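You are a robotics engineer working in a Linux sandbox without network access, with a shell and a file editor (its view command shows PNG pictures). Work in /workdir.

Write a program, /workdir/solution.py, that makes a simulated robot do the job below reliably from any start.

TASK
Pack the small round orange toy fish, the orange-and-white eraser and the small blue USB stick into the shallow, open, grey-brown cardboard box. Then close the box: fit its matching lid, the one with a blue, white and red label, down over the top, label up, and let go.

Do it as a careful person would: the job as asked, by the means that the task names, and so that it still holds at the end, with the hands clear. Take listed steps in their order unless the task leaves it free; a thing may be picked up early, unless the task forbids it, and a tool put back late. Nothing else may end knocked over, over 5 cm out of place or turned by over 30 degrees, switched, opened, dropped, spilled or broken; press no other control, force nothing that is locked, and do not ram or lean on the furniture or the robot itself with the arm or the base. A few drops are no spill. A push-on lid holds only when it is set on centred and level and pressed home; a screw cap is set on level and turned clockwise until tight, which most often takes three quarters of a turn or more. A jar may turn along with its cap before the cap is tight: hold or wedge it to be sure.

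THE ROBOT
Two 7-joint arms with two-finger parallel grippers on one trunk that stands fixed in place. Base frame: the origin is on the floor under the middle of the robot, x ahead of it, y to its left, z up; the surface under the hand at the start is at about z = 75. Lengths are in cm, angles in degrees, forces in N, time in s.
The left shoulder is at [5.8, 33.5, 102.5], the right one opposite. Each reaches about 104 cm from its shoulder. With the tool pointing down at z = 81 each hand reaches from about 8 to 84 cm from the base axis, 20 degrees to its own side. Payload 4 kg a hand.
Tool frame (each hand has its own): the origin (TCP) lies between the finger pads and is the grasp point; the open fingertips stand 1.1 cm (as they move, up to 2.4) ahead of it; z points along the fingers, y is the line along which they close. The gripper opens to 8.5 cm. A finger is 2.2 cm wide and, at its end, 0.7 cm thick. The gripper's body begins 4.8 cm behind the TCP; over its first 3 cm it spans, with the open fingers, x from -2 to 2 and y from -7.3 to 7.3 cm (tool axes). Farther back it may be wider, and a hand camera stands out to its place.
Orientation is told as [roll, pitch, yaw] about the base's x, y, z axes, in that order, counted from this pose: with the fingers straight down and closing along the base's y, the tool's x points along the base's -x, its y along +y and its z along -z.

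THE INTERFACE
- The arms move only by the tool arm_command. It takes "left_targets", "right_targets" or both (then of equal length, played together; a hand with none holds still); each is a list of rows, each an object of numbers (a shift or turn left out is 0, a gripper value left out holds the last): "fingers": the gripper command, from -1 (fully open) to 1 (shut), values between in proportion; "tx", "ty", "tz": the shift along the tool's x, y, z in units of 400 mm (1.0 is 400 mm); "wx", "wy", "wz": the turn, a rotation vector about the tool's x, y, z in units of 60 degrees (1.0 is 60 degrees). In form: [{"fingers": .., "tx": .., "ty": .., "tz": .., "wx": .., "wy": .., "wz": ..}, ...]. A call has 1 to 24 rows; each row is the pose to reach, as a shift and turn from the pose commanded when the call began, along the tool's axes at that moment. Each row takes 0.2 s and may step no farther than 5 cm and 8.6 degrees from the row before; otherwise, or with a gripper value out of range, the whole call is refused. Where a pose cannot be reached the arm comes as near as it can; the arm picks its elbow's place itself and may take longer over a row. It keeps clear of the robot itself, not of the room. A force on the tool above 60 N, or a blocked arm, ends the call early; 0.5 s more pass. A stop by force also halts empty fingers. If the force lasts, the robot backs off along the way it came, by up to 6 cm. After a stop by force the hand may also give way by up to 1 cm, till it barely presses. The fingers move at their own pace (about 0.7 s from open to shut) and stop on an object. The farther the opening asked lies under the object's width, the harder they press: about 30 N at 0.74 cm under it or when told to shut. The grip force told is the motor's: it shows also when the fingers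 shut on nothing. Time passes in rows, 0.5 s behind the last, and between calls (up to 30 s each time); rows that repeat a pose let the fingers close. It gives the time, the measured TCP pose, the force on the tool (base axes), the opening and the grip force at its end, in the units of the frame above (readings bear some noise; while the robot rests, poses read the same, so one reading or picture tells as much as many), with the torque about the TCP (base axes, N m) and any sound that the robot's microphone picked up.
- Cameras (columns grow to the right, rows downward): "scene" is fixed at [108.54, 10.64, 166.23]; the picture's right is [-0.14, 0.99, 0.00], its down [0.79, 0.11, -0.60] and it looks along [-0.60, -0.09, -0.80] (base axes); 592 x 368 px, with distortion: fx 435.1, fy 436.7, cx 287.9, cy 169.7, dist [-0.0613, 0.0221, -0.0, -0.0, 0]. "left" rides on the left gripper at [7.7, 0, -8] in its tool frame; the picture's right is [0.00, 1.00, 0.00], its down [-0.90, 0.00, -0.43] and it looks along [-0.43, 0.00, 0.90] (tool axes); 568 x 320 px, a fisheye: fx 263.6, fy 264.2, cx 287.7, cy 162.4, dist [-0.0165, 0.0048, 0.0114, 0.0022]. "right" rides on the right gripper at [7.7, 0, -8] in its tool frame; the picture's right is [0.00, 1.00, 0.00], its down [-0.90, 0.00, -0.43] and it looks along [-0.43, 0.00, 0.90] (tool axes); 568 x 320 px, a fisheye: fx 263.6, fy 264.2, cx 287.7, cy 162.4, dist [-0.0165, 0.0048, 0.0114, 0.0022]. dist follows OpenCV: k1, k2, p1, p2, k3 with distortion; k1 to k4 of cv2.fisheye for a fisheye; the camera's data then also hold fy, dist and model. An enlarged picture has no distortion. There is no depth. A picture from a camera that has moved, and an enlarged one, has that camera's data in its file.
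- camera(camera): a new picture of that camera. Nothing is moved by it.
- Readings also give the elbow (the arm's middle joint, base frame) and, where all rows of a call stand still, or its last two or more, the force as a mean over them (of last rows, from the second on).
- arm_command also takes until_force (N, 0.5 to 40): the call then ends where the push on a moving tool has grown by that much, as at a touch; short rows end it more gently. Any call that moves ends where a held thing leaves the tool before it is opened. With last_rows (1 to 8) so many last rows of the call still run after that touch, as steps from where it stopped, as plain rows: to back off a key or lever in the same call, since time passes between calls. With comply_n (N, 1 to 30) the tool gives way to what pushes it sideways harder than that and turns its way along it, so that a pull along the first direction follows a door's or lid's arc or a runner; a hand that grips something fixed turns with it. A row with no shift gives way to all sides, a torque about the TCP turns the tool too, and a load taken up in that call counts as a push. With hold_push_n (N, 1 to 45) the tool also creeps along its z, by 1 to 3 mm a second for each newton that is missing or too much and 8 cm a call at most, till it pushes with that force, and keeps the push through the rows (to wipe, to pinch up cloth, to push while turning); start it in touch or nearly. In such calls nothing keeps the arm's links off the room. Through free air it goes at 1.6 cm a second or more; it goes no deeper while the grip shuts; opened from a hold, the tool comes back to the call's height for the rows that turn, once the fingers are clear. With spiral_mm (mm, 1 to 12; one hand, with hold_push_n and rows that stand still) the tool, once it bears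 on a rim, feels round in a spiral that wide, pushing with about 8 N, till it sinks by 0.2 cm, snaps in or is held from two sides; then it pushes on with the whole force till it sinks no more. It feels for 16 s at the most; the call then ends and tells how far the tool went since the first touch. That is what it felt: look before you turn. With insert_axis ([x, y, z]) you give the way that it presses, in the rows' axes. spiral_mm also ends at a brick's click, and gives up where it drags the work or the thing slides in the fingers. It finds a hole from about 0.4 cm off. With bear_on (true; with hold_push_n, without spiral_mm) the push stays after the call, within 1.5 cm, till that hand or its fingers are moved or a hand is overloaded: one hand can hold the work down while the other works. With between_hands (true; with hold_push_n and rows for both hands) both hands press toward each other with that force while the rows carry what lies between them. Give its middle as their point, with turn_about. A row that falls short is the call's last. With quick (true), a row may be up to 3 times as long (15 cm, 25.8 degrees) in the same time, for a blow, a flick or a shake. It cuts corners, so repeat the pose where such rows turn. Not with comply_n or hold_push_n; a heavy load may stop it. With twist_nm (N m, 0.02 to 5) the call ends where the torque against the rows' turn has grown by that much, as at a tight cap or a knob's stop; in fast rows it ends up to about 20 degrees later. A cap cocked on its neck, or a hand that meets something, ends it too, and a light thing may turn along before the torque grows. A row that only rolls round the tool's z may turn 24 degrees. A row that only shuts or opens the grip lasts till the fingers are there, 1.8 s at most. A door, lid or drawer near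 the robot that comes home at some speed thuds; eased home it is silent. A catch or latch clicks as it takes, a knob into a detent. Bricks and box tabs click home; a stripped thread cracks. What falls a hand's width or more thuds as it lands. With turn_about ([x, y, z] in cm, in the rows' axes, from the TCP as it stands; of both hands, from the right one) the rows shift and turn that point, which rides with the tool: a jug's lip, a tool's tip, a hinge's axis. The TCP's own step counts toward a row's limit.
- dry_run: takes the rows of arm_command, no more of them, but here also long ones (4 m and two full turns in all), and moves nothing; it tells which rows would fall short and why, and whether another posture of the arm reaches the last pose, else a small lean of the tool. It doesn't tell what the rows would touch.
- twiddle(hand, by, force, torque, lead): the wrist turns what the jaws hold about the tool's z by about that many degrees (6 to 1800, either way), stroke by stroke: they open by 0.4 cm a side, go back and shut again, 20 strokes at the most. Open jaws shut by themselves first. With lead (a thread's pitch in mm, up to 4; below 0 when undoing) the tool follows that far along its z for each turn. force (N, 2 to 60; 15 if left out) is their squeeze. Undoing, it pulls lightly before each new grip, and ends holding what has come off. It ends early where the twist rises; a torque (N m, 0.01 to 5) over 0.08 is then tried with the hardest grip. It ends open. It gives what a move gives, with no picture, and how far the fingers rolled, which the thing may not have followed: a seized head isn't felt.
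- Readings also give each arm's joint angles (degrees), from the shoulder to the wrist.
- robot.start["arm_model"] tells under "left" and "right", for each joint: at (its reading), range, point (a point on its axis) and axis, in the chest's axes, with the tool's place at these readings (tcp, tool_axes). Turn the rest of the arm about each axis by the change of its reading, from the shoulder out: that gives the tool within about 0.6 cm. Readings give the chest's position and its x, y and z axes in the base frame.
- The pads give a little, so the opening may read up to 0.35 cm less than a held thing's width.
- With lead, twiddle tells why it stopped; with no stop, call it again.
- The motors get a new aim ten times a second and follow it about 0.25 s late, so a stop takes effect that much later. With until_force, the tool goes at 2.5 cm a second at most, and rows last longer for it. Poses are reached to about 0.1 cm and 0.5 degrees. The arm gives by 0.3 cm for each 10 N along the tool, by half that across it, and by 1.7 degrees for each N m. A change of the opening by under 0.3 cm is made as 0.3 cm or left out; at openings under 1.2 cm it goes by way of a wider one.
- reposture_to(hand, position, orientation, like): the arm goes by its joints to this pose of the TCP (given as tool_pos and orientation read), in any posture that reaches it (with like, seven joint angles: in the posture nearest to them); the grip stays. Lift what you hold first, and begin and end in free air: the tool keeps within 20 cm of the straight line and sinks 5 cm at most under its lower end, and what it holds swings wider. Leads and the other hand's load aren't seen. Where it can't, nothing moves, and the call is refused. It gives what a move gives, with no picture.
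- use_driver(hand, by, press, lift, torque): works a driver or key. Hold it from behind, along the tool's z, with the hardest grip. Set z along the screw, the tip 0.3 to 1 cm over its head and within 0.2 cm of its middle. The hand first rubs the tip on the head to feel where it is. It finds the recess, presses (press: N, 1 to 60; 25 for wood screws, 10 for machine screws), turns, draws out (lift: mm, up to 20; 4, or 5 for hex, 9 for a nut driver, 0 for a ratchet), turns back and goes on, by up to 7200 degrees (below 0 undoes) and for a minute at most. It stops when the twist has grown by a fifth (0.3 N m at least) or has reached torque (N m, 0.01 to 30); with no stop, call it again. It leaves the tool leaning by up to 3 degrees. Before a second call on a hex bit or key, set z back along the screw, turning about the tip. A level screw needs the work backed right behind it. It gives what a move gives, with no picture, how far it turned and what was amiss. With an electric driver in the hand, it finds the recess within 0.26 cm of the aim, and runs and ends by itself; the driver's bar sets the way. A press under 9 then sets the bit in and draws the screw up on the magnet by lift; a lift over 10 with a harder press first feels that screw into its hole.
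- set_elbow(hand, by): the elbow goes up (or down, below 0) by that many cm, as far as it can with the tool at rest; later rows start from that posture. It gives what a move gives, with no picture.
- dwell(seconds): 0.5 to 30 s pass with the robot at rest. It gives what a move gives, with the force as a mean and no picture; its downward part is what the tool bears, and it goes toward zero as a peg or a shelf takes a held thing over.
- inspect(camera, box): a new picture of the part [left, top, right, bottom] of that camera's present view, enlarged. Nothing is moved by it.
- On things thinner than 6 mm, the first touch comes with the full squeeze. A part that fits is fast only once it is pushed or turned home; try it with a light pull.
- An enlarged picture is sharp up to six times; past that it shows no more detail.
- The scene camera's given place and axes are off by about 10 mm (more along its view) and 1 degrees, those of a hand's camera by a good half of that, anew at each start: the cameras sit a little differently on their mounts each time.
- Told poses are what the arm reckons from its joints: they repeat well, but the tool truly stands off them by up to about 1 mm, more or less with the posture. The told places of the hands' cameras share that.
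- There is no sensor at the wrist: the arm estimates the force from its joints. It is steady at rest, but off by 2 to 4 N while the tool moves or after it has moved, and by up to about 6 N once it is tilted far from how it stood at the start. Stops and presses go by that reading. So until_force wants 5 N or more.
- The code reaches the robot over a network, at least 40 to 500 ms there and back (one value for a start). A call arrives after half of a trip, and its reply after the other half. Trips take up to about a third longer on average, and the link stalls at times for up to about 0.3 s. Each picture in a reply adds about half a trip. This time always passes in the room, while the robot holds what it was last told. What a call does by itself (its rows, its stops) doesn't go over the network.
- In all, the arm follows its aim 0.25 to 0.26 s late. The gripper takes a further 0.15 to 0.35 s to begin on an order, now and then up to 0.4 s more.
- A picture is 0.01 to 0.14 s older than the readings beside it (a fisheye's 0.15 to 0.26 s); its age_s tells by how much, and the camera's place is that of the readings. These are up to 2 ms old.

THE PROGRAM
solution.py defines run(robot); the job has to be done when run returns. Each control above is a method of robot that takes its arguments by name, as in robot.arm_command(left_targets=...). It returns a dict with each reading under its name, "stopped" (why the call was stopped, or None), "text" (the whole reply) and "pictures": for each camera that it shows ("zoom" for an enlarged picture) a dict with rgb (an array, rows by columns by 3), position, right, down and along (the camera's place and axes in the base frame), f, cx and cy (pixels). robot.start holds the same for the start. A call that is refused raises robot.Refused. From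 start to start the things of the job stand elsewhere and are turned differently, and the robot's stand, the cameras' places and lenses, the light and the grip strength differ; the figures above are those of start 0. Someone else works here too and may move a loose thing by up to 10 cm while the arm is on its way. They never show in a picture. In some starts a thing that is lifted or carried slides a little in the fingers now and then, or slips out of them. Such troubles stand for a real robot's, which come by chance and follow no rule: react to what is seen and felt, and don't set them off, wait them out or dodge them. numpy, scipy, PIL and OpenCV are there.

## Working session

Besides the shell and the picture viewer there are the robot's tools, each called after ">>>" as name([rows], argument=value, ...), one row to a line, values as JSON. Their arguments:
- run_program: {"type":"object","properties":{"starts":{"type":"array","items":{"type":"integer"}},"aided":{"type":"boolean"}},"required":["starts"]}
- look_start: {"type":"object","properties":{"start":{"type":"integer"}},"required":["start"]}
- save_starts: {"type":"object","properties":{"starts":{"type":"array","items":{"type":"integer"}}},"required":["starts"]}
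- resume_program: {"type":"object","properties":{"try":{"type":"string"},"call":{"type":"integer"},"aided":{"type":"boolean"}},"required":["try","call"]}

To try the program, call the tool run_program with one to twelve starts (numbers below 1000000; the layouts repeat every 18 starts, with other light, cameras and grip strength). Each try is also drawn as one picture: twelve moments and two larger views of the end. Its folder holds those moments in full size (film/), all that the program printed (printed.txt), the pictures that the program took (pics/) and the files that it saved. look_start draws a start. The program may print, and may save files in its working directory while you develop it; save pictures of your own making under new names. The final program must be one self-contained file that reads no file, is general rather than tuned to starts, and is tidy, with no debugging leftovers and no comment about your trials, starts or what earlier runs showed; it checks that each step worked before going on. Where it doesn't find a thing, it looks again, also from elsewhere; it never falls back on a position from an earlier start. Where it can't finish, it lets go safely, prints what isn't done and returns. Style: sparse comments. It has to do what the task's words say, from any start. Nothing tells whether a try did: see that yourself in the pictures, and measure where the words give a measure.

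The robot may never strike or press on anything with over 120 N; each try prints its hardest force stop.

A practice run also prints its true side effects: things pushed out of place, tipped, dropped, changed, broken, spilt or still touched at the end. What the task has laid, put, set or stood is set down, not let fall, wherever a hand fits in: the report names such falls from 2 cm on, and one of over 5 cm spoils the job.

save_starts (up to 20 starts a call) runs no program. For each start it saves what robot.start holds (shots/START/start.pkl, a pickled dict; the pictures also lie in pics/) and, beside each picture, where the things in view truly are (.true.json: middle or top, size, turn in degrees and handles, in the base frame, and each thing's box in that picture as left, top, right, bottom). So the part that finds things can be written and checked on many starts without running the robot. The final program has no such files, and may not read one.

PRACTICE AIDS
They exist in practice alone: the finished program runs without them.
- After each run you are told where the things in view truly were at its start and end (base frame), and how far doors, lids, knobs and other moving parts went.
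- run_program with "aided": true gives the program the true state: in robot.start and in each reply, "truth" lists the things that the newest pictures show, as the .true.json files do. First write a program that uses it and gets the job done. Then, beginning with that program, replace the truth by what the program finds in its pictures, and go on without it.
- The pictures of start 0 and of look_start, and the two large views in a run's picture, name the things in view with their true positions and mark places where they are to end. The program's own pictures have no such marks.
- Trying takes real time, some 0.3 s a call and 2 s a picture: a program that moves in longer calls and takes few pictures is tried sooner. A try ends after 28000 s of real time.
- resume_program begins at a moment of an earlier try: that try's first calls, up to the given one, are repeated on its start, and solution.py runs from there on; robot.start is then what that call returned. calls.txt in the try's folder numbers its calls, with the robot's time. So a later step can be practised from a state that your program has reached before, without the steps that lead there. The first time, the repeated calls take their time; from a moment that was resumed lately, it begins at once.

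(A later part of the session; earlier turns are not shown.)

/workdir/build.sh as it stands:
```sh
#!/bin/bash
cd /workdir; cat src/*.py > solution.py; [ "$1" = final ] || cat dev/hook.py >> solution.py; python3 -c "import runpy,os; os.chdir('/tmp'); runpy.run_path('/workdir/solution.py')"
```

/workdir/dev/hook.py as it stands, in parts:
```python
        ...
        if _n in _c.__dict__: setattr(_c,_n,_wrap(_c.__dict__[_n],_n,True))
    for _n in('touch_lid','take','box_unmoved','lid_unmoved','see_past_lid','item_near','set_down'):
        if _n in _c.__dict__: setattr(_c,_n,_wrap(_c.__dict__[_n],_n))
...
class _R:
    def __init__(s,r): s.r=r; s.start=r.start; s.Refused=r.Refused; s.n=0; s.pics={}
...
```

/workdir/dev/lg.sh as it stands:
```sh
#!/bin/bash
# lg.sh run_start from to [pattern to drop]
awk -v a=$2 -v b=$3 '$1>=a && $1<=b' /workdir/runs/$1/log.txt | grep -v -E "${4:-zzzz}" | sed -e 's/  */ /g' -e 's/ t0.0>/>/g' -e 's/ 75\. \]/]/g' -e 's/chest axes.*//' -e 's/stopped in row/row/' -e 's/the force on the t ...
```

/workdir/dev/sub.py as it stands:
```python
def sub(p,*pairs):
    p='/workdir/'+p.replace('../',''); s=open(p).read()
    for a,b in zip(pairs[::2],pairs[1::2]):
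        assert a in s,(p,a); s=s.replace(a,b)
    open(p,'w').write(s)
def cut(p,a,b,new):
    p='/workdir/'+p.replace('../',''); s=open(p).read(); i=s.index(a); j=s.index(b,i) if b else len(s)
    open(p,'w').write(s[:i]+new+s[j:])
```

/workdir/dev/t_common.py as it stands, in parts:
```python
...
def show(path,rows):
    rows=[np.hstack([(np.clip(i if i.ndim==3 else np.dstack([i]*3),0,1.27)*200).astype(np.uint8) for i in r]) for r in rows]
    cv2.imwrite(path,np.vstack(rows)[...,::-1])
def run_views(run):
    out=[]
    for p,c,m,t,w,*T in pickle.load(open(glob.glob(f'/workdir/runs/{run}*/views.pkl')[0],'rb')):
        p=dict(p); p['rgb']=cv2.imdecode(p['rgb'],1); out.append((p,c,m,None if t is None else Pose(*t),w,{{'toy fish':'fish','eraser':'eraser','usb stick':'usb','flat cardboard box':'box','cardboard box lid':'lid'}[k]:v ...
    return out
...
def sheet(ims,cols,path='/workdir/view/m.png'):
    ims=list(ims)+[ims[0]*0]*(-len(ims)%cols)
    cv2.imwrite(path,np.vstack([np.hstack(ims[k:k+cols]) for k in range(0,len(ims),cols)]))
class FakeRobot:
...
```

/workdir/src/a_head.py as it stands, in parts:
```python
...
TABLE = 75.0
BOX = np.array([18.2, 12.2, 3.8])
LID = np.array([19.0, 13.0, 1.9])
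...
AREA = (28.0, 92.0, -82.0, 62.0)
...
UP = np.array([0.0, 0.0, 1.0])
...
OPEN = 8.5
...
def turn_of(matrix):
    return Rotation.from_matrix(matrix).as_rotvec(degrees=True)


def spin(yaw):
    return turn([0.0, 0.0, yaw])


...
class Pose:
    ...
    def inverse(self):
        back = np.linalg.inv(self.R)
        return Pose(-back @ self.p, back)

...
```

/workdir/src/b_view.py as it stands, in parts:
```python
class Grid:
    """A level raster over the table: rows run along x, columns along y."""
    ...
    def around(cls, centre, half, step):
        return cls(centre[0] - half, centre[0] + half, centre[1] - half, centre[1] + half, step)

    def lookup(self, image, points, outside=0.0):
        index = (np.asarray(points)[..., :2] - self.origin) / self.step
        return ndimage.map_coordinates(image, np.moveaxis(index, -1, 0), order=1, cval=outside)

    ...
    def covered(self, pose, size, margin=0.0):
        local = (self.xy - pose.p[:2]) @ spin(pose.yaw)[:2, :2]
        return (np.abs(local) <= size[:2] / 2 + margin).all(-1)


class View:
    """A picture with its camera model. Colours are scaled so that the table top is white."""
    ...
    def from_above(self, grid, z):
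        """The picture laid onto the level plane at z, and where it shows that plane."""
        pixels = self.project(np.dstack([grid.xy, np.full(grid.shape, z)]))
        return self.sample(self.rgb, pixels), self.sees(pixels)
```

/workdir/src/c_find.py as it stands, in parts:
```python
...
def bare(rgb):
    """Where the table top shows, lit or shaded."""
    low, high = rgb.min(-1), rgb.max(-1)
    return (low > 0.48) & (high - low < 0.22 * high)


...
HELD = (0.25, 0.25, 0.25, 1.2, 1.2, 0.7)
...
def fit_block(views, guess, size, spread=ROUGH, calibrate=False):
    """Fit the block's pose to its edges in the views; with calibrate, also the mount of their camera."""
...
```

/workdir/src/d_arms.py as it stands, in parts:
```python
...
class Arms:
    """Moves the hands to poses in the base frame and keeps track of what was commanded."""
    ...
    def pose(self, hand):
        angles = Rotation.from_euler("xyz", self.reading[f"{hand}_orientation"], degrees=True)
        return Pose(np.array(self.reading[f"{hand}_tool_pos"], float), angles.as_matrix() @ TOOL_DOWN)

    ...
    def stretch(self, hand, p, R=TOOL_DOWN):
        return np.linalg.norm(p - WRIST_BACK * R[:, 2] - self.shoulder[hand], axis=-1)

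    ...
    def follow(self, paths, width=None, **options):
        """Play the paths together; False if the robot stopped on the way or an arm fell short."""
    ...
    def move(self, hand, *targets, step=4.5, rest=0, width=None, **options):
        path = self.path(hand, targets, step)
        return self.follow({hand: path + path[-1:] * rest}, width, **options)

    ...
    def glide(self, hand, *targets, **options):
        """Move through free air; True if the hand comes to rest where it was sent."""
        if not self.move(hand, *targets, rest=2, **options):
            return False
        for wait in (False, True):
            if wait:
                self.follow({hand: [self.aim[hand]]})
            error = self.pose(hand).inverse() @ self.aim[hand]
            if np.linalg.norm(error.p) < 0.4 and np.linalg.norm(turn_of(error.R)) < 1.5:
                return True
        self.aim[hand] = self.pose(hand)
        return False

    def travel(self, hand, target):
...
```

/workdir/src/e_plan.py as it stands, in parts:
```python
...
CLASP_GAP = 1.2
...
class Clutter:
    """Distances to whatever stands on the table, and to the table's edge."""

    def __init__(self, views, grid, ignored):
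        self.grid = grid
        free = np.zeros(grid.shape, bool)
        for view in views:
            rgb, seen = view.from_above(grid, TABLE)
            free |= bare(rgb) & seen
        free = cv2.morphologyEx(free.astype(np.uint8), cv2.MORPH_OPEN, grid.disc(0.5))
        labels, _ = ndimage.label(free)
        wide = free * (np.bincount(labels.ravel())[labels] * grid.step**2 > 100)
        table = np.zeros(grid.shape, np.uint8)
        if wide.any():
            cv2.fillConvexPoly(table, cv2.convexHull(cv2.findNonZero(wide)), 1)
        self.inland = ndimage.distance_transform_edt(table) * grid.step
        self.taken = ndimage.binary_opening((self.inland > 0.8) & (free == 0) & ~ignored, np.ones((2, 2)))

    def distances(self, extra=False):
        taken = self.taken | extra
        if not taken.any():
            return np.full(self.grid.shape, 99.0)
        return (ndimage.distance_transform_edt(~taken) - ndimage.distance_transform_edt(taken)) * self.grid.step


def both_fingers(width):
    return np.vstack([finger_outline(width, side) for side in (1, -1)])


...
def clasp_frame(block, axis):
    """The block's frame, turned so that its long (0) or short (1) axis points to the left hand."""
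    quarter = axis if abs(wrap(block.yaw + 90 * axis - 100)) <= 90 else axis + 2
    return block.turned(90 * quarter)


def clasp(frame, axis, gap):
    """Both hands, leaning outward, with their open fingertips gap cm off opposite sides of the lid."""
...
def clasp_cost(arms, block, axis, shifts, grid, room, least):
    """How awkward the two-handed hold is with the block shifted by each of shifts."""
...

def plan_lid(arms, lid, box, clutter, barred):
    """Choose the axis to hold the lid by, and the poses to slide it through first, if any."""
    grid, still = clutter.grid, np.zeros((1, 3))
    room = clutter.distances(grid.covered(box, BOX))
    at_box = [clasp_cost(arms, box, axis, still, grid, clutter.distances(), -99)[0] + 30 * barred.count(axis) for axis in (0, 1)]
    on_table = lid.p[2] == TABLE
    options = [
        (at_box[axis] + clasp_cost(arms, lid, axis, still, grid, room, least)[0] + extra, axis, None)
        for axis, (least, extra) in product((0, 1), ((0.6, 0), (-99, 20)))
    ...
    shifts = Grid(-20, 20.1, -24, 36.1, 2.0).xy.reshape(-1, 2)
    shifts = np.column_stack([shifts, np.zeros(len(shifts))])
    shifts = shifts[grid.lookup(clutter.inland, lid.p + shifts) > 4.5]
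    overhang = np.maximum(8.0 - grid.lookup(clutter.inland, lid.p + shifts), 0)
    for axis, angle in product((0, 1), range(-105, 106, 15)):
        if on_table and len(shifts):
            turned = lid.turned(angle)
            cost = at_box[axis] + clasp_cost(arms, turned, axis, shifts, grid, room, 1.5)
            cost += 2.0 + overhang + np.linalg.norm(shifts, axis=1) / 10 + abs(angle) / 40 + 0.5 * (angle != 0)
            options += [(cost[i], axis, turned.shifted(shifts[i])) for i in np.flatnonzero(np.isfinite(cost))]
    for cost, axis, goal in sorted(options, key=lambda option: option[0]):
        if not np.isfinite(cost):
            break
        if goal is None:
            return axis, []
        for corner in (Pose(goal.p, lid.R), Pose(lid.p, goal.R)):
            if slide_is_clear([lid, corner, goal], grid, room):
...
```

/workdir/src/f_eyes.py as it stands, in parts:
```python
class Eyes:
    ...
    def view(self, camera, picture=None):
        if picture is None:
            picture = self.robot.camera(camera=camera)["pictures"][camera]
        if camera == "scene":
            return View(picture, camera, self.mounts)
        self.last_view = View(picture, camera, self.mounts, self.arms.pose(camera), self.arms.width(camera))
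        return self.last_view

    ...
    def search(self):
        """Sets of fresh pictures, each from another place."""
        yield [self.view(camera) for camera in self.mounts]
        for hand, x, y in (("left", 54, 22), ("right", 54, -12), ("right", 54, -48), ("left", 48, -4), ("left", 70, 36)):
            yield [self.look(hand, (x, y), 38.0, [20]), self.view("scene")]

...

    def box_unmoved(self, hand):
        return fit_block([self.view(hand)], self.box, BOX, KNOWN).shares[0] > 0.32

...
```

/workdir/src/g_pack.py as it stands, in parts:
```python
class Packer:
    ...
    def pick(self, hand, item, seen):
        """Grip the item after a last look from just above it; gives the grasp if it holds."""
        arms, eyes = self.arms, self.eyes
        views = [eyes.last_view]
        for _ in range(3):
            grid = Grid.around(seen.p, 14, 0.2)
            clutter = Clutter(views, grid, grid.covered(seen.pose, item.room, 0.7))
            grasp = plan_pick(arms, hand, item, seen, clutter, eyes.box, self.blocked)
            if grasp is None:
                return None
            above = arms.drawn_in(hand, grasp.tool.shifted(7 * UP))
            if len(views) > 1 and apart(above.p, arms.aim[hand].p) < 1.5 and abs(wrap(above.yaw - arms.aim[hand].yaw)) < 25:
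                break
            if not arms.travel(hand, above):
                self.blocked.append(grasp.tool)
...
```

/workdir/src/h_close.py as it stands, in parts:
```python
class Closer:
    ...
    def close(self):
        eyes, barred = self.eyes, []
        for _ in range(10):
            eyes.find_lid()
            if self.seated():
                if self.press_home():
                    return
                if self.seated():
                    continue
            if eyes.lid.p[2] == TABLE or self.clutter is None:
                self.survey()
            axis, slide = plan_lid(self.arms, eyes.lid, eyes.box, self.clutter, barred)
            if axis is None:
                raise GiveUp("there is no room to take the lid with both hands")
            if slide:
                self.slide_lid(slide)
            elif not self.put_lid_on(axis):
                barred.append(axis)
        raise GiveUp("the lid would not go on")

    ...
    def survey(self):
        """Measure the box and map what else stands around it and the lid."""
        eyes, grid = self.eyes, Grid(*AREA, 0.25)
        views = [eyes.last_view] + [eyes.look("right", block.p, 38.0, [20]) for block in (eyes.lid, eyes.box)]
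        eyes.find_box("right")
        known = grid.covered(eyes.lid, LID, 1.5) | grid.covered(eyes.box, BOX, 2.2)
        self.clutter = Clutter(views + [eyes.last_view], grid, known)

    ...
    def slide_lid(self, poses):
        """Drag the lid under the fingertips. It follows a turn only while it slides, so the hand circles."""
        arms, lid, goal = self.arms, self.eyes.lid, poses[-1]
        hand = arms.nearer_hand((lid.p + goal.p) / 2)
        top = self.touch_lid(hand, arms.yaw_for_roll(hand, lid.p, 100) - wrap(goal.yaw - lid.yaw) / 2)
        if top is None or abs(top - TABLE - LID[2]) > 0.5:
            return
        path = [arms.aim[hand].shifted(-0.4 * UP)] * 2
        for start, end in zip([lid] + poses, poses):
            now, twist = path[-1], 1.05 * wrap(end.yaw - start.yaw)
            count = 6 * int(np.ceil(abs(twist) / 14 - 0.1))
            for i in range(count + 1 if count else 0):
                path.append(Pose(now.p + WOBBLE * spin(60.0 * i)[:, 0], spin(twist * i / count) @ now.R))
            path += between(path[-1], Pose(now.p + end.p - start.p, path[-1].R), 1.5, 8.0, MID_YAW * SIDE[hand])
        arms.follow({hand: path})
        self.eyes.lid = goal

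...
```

```bash
cd /workdir; W=200 dev/lg.sh 020_start106 160 372 'ROUGH|find_item|ASKEW|KNOWN|locate|lid_unm|STOP|FULL|slide_lid'; W=200 dev/lg.sh 020_start102 140 176 'ROUGH|find_item|ASKEW|locate|lid_unm|FULL|slide_lid'
```

```text
 166.7 plan_lid [ <[ 57.6 -45.54] y3.4> <[55.5 5.6] y176.2> []] -> [1 [<[ 57.6 -33.54] y3.4> <[ 57.6 -33.54] y3.4>]]
 175.2 touch_lid [ right -113.10] -> 76.86
 180.1 TRUTH lid ([49.3, -49.6, 75.9], -3.0, 0)
 196.0 plan_lid [ <[ 49.37 -49.51] y-2.8> <[55.5 5.58] y176.3> []] -> [1 [<[ 49.37 -43.51] y-2.8> <[ 49.37 -43.51] y27.2>]]
 204.5 touch_lid [ right -135.19] -> 76.90
 213.5 TRUTH lid ([49.7, -43.7, 75.9], 27.0, 0)
 224.8 plan_lid [ <[ 49.76 -43.59] y27.7> <[55.47 5.62] y176.2> []] -> [1 [<[ 51.76 -41.59] y27.7> <[ 51.76 -41.59] y27.7>]]
 233.2 touch_lid [ right -112.93] -> 76.91
 237.4 TRUTH lid ([51.6, -41.8, 75.9], 27.0, 0)
 248.9 plan_lid [ <[ 51.67 -41.74] y27.6> <[55.5 5.62] y176.2> []] -> [1 [<[ 53.67 -39.74] y27.6> <[ 53.67 -39.74] y27.6>]]
 257.2 touch_lid [ right -110.19] -> 76.90
 261.2 TRUTH lid ([53.5, -39.9, 75.9], 27.0, 0)
 272.5 plan_lid [ <[ 53.58 -39.87] y27.6> <[55.5 5.61] y176.2> []] -> [1 [<[ 55.58 -37.87] y27.6> <[ 55.58 -37.87] y27.6>]]
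 280.6 touch_lid [ right -107.60] -> 76.89
 284.8 TRUTH lid ([55.5, -38.0, 75.9], 27.0, 0)
 296.6 plan_lid [ <[ 55.57 -37.91] y27.6> <[55.5 5.59] y176.2> []] -> [1 [<[ 57.57 -35.91] y27.6> <[ 57.57 -35.91] y27.6>]]
 304.6 touch_lid [ right -105.06] -> 76.90
 308.6 TRUTH lid ([57.5, -36.2, 75.9], 27.0, 0)
 320.4 plan_lid [ <[ 57.55 -36.07] y27.5> <[55.48 5.62] y176.3> []] -> [1 [<[ 59.55 -32.07] y27.5> <[ 59.55 -32.07] y27.5>]]
 328.5 touch_lid [ right -102.83] -> 76.92
 332.8 TRUTH lid ([59.4, -32.3, 75.9], 27.0, 0)
 344.2 plan_lid [ <[ 59.51 -32.27] y27.5> <[55.49 5.61] y176.2> []] -> [1 [<[ 53.51 -34.27] y27.5> <[ 53.51 -34.27] y27.5>]]
 352.2 touch_lid [ right -98.67] -> 76.91
 356.7 TRUTH lid ([53.7, -34.3, 75.9], 27.0, 0)
 368.3 plan_lid [ <[ 53.8 -34.24] y27.6> <[55.48 5.59] y176.2> []] -> [1 []]
 368.3 > put_lid_on [ 1]
 141.4 plan_lid [ <[ 49.53 -35.67] y-111.3> <[49.32 -8.02] y154.9> []] -> [1 []]
 141.4 > put_lid_on [ 1]
 150.9 fit_block [[vleft29 vright30] <[ 49.53 -35.67] y-111.3> LID KNOWN] -> Fit(<[ 49.5 -35.63] y-111.0> sh[0.55 0.56] sl0.022 good)
 150.9 dry every row is in reach
 150.9 two call 82: L[40.97, -32.38, 79.82] F[-1.0, -1.7, -2.7] R[58.25, -38.92, 79.94] F[0.7, -1.2, -0.3]
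 153.2 STOP call 83: row 3 (left hand): force L[41.01, -32.37, 78.29] R[58.18, -38.94, 78.05] w8.52,8.52
 155.0 take [] -> False
 155.0 two call 84: L[41.02, -32.39, 78.3] F[-1.8, -0.3, -0.2] R[58.17, -38.94, 78.05] F[1.2, -0.9, -0.7]
 155.8 two call 85: L[41.0, -32.25, 87.23] F[-1.5, 0.0, -3.0] R[58.15, -38.94, 87.07] F[0.7, -1.4, -0.8]
 157.0 put_lid_on -> True
 163.8 TRUTH lid ([47.5, -28.5, 75.9], -113.0, 0)
 166.4 fit_block [[vright32] <[ 47.55 -28.36] y-113.2> LID KNOWN] -> Fit(<[ 47.55 -28.37] y-113.2> sh[0.85] sl0.022 good)
 173.4 plan_lid [ <[ 47.55 -28.37] y-113.2> <[49.34 -8.02] y154.9> []] -> [1 []]
 173.4 > put_lid_on [ 1]
```

```bash
cd /workdir/dev; grep -n "fit_block" ../runs/020_start106/log.txt | awk '$2>236 && $2<250' | cut -c1-90; cat > t9.py <<'E'
from t_common import *
import sys
R=run_views('020_start106'); k=int(sys.argv[1]); V=[View(p,c,m,t,w) for p,c,m,t,w,T in R[k:k+4]]
lid=Pose(np.array([51.67,-41.74,75]),spin(27.6)); box=Pose(np.array([55.5,5.6,75]),spin(176.2))
grid=Grid(*AREA,0.25); known=grid.covered(lid,LID,1.5)|grid.covered(box,BOX,2.2)
c=Clutter(V,grid,known); arms=Arms(FakeRobot(16))
still=np.zeros((1,3)); room=c.distances(grid.covered(box,BOX))
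for axis in (0,1):
    print(axis,[clasp_cost(arms,lid,axis,still,grid,room,l) for l in(0.6,-99)], [arms.stretch(h,t.p+6*UP,t.R) for h,t in clasp(clasp_frame(lid,axis),axis,CLASP_GAP).items()])
print(plan_lid(arms,lid,box,c,[]))
im=np.dstack([c.taken,known,c.inland>7.5]).astype(np.uint8)*255
ims=[cv2.resize(im,(568,320),interpolation=cv2.INTER_NEAREST)]+[R[i][0]['rgb'][...,::-1] for i in (k,k+1,k+2)]
sheet(ims,2)
E
```

```text
149: 237.4  fit_block [[vright41] <[ 51.76 -41.59  75.  ] y27.7 t0.0> LID ASKEW] -> Fit(<[
150: 237.4  fit_block [[vright41] <[ 52. -42.  75.] y30.0 t0.0> LID ASKEW] -> Fit(<[ 51.66
151: 237.4  fit_block [[vright41] <[ 53.   -41.5   78.15] y30.0 t0.0> LID ASKEW] -> Fit(<[
152: 237.4  fit_block [[vright41] <[ 51.66 -41.74  75.  ] y27.6 t0.0> LID KNOWN] -> Fit(<[
155: 248.9  fit_block [[vright44] <[55.47  5.62 75.  ] y176.2 t0.0> BOX ROUGH] -> Fit(<[55
156: 248.9  fit_block [[vright44] <[55.5  6.  75. ] y175.0 t0.0> BOX ROUGH] -> Fit(<[55.5 
```

```bash
cd /workdir/dev; python3 t9.py 41
```

```text
0 [array([inf]), array([inf])] [np.float64(93.12818018440514), np.float64(32.60884445874794)]
1 [array([inf]), array([1.01])] [np.float64(68.00135715460074), np.float64(62.10705167120247)]
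(1, [Pose(p=array([ 53.67, -39.74,  75.  ]), R=array([[ 0.89, -0.46,  0.  ],
       [ 0.46,  0.89,  0.  ],
       [ 0.  ,  0.  ,  1.  ]])), Pose(p=array([ 53.67, -39.74,  75.  ]), R=array([[ 0.89, -0.46,  0.  ],
       [ 0.46,  0.89,  0.  ],
       [ 0.  ,  0.  ,  1.  ]]))])
```

View /workdir/view/m.png

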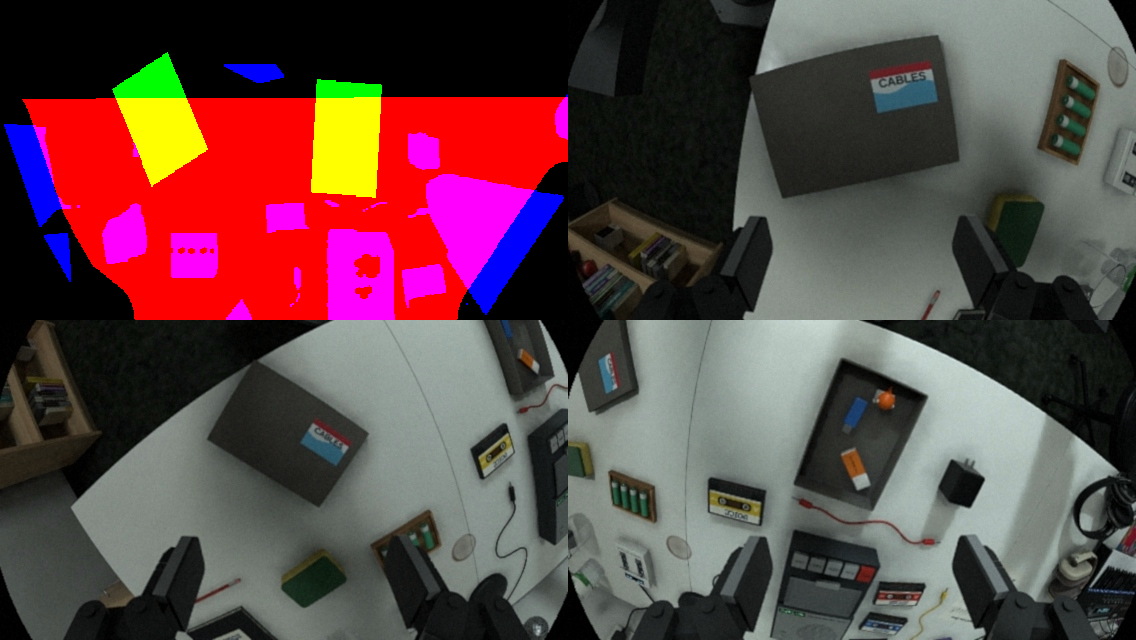

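```bash
cd /workdir/dev; cat > p.py <<'E'
from sub import *
sub('src/e_plan.py','''        self.taken = ndimage.binary_opening((self.inland > 0.8) & (free == 0) & ~ignored, np.ones((2, 2)))
''','''        labels, _ = ndimage.label(ndimage.binary_opening((self.inland > 0.8) & (free == 0) & ~ignored, np.ones((2, 2))))
        # What only fringes an ignored thing is its shadow.
        remote = ndimage.distance_transform_edt(~ignored) * grid.step > 1.2
        self.taken = np.isin(labels, labels[remote & (labels > 0)])
''','def plan_lid(arms, lid, box, clutter, barred):','def plan_lid(arms, lid, box, clutter, barred, slides):',
'cost += 2.0 + overhang +','cost += 2.0 + 2.5 * slides**2 + overhang +')
sub('src/h_close.py','''        eyes, barred = self.eyes, []
        for _ in range(10):''','''        eyes, barred, slides = self.eyes, [], 0
        for _ in range(12):''','self.clutter, barred)','self.clutter, barred, slides)',
'''                self.slide_lid(slide)
''','''                self.slide_lid(slide)
                slides += 1
''',
'''        if top is None or abs(top - TABLE - LID[2]) > 0.5:
            return
''','''        if top is None or abs(top - TABLE - LID[2]) > 0.5 or not self.eyes.lid_under(hand):
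            return
''')
sub('src/f_eyes.py','''    def box_unmoved''','''    def lid_under(self, hand):
        return fit_block([self.view(hand)], self.lid, LID, HELD).shares[0] > 0.2

    def box_unmoved''')
sub('src/d_arms.py','''        if not self.move(hand, *targets, rest=2, **options):
            return False
        for wait in (False, True):
            if wait:
                self.follow({hand: [self.aim[hand]]})
            error = self.pose(hand).inverse() @ self.aim[hand]
            if np.linalg.norm(error.p) < 0.4 and np.linalg.norm(turn_of(error.R)) < 1.5:
                return True
        self.aim[hand] = self.pose(hand)
        return False
''','''        if not self.move(hand, *targets, rest=2, **options):
            return False
        if not self.stands_at(hand, targets[-1], 0.2):
            self.follow({hand: [self.aim[hand]]})
        self.aim[hand] = self.pose(hand)
        return self.stands_at(hand, targets[-1], 0.7)

    def stands_at(self, hand, target, within):
        error = self.pose(hand).inverse() @ target
        return np.linalg.norm(error.p) < within and np.linalg.norm(turn_of(error.R)) < 4 * within
''')
E
python3 p.py; sed -i 's/c,\[\])/c,[],0)/' t9.py; python3 t9.py 41; cd ..; ./build.sh; for d in runs/0[12]*; do [ -f $d/log.txt ] && grep "TRUTH box" $d/log.txt | python3 -c "
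import sys,re,math
P=[tuple(map(float,re.search(r'\[([-\d.]+), ([-\d.]+)',l).groups()))+(l.split()[0],) for l in sys.stdin]
for a,b in zip(P,P[1:]):
    if math.dist(a[:2],b[:2])>3: print('$d',a,b)
"; done
```

```text
0 [array([inf]), array([inf])] [np.float64(93.12818018440514), np.float64(32.60884445874794)]
1 [array([inf]), array([1.01])] [np.float64(68.00135715460074), np.float64(62.10705167120247)]
(1, [Pose(p=array([ 53.67, -39.74,  75.  ]), R=array([[ 0.89, -0.46,  0.  ],
       [ 0.46,  0.89,  0.  ],
       [ 0.  ,  0.  ,  1.  ]])), Pose(p=array([ 53.67, -39.74,  75.  ]), R=array([[ 0.89, -0.46,  0.  ],
       [ 0.46,  0.89,  0.  ],
       [ 0.  ,  0.  ,  1.  ]]))])
runs/017_start10 (45.5, -16.8, '16.4') (43.8, -25.7, '268.3')
```

```bash
cd /workdir/dev; cat >> t9.py <<'E'
for h,t in clasp(clasp_frame(lid,1),1,CLASP_GAP).items():
    f=t(both_fingers(OPEN)); r=grid.lookup(room,f); print(h,r.min(),f[r.argmin()])
lab,n=ndimage.label(c.taken); d=ndimage.distance_transform_edt(~known)*grid.step
for i in range(1,n+1):
    if d[lab==i].min()<3: print(i,grid.xy[lab==i].mean(0),(lab==i).sum()*grid.step**2,d[lab==i].min(),d[lab==i].max())
g=Grid.around(lid.p,20,0.1); ims=[]
for v in V[:3]:
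    rgb,seen=v.from_above(g,75); ims.append(rgb*seen[...,None]); 
show('/workdir/view/m.png',[ims,[bare(i)*1.0 for i in ims]])
E
python3 t9.py 41 | tail -6
```

```text
right 0.33529082151727463 [ 59.31 -47.18  78.09]
5 [ 58.08 -48.01] 2.6875 0.25 1.4577379737113252
7 [68.53  1.86] 2.8125 1.5 2.5
8 [68.62 13.88] 2.0 1.2747548783981961 3.020761493398643
12 [69.62 10.88] 0.25 2.5 2.75
13 [69.88 10.12] 0.25 2.75 3.0
```

View /workdir/view/m.png

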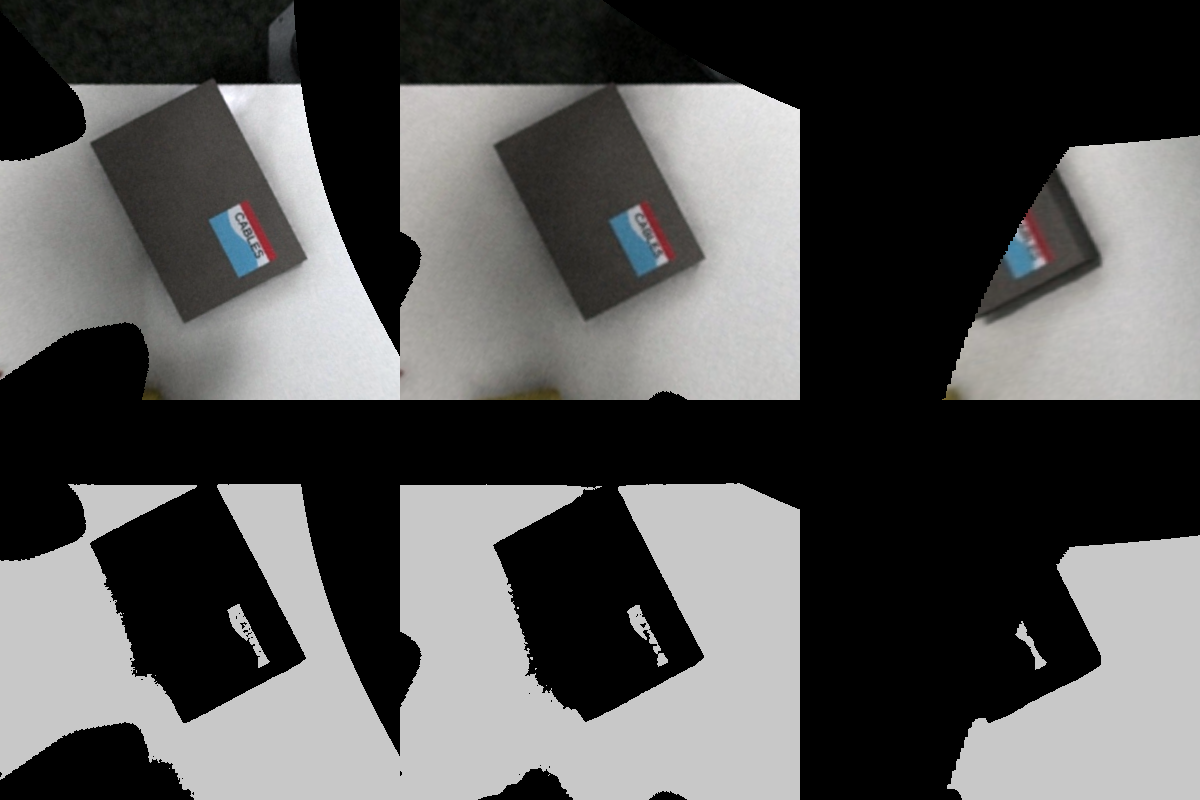

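```bash
cd /workdir/dev; cat > p.py <<'E'
from sub import *
sub('src/e_plan.py','def __init__(self, views, grid, ignored):','def __init__(self, views, grid, ignored, fringe):','* grid.step > 1.2\n        self.taken','* grid.step > fringe\n        self.taken')
sub('src/h_close.py','grid, known)','grid, known, 2.5)')
sub('src/g_pack.py','item.room, 0.7))','item.room, 0.7), 0.8)')
sub('dev/t9.py','grid,known)','grid,known,2.5)')
sub('dev/hook.py',"'lid_unmoved',","'lid_unmoved','lid_under',")
E
python3 p.py; python3 t9.py 41 | head -3; cd ..; ./build.sh
```

```text
0 [array([inf]), array([inf])] [np.float64(93.12818018440514), np.float64(32.60884445874794)]
1 [array([0.01]), array([0.01])] [np.float64(68.00135715460074), np.float64(62.10705167120247)]
(1, [])
```

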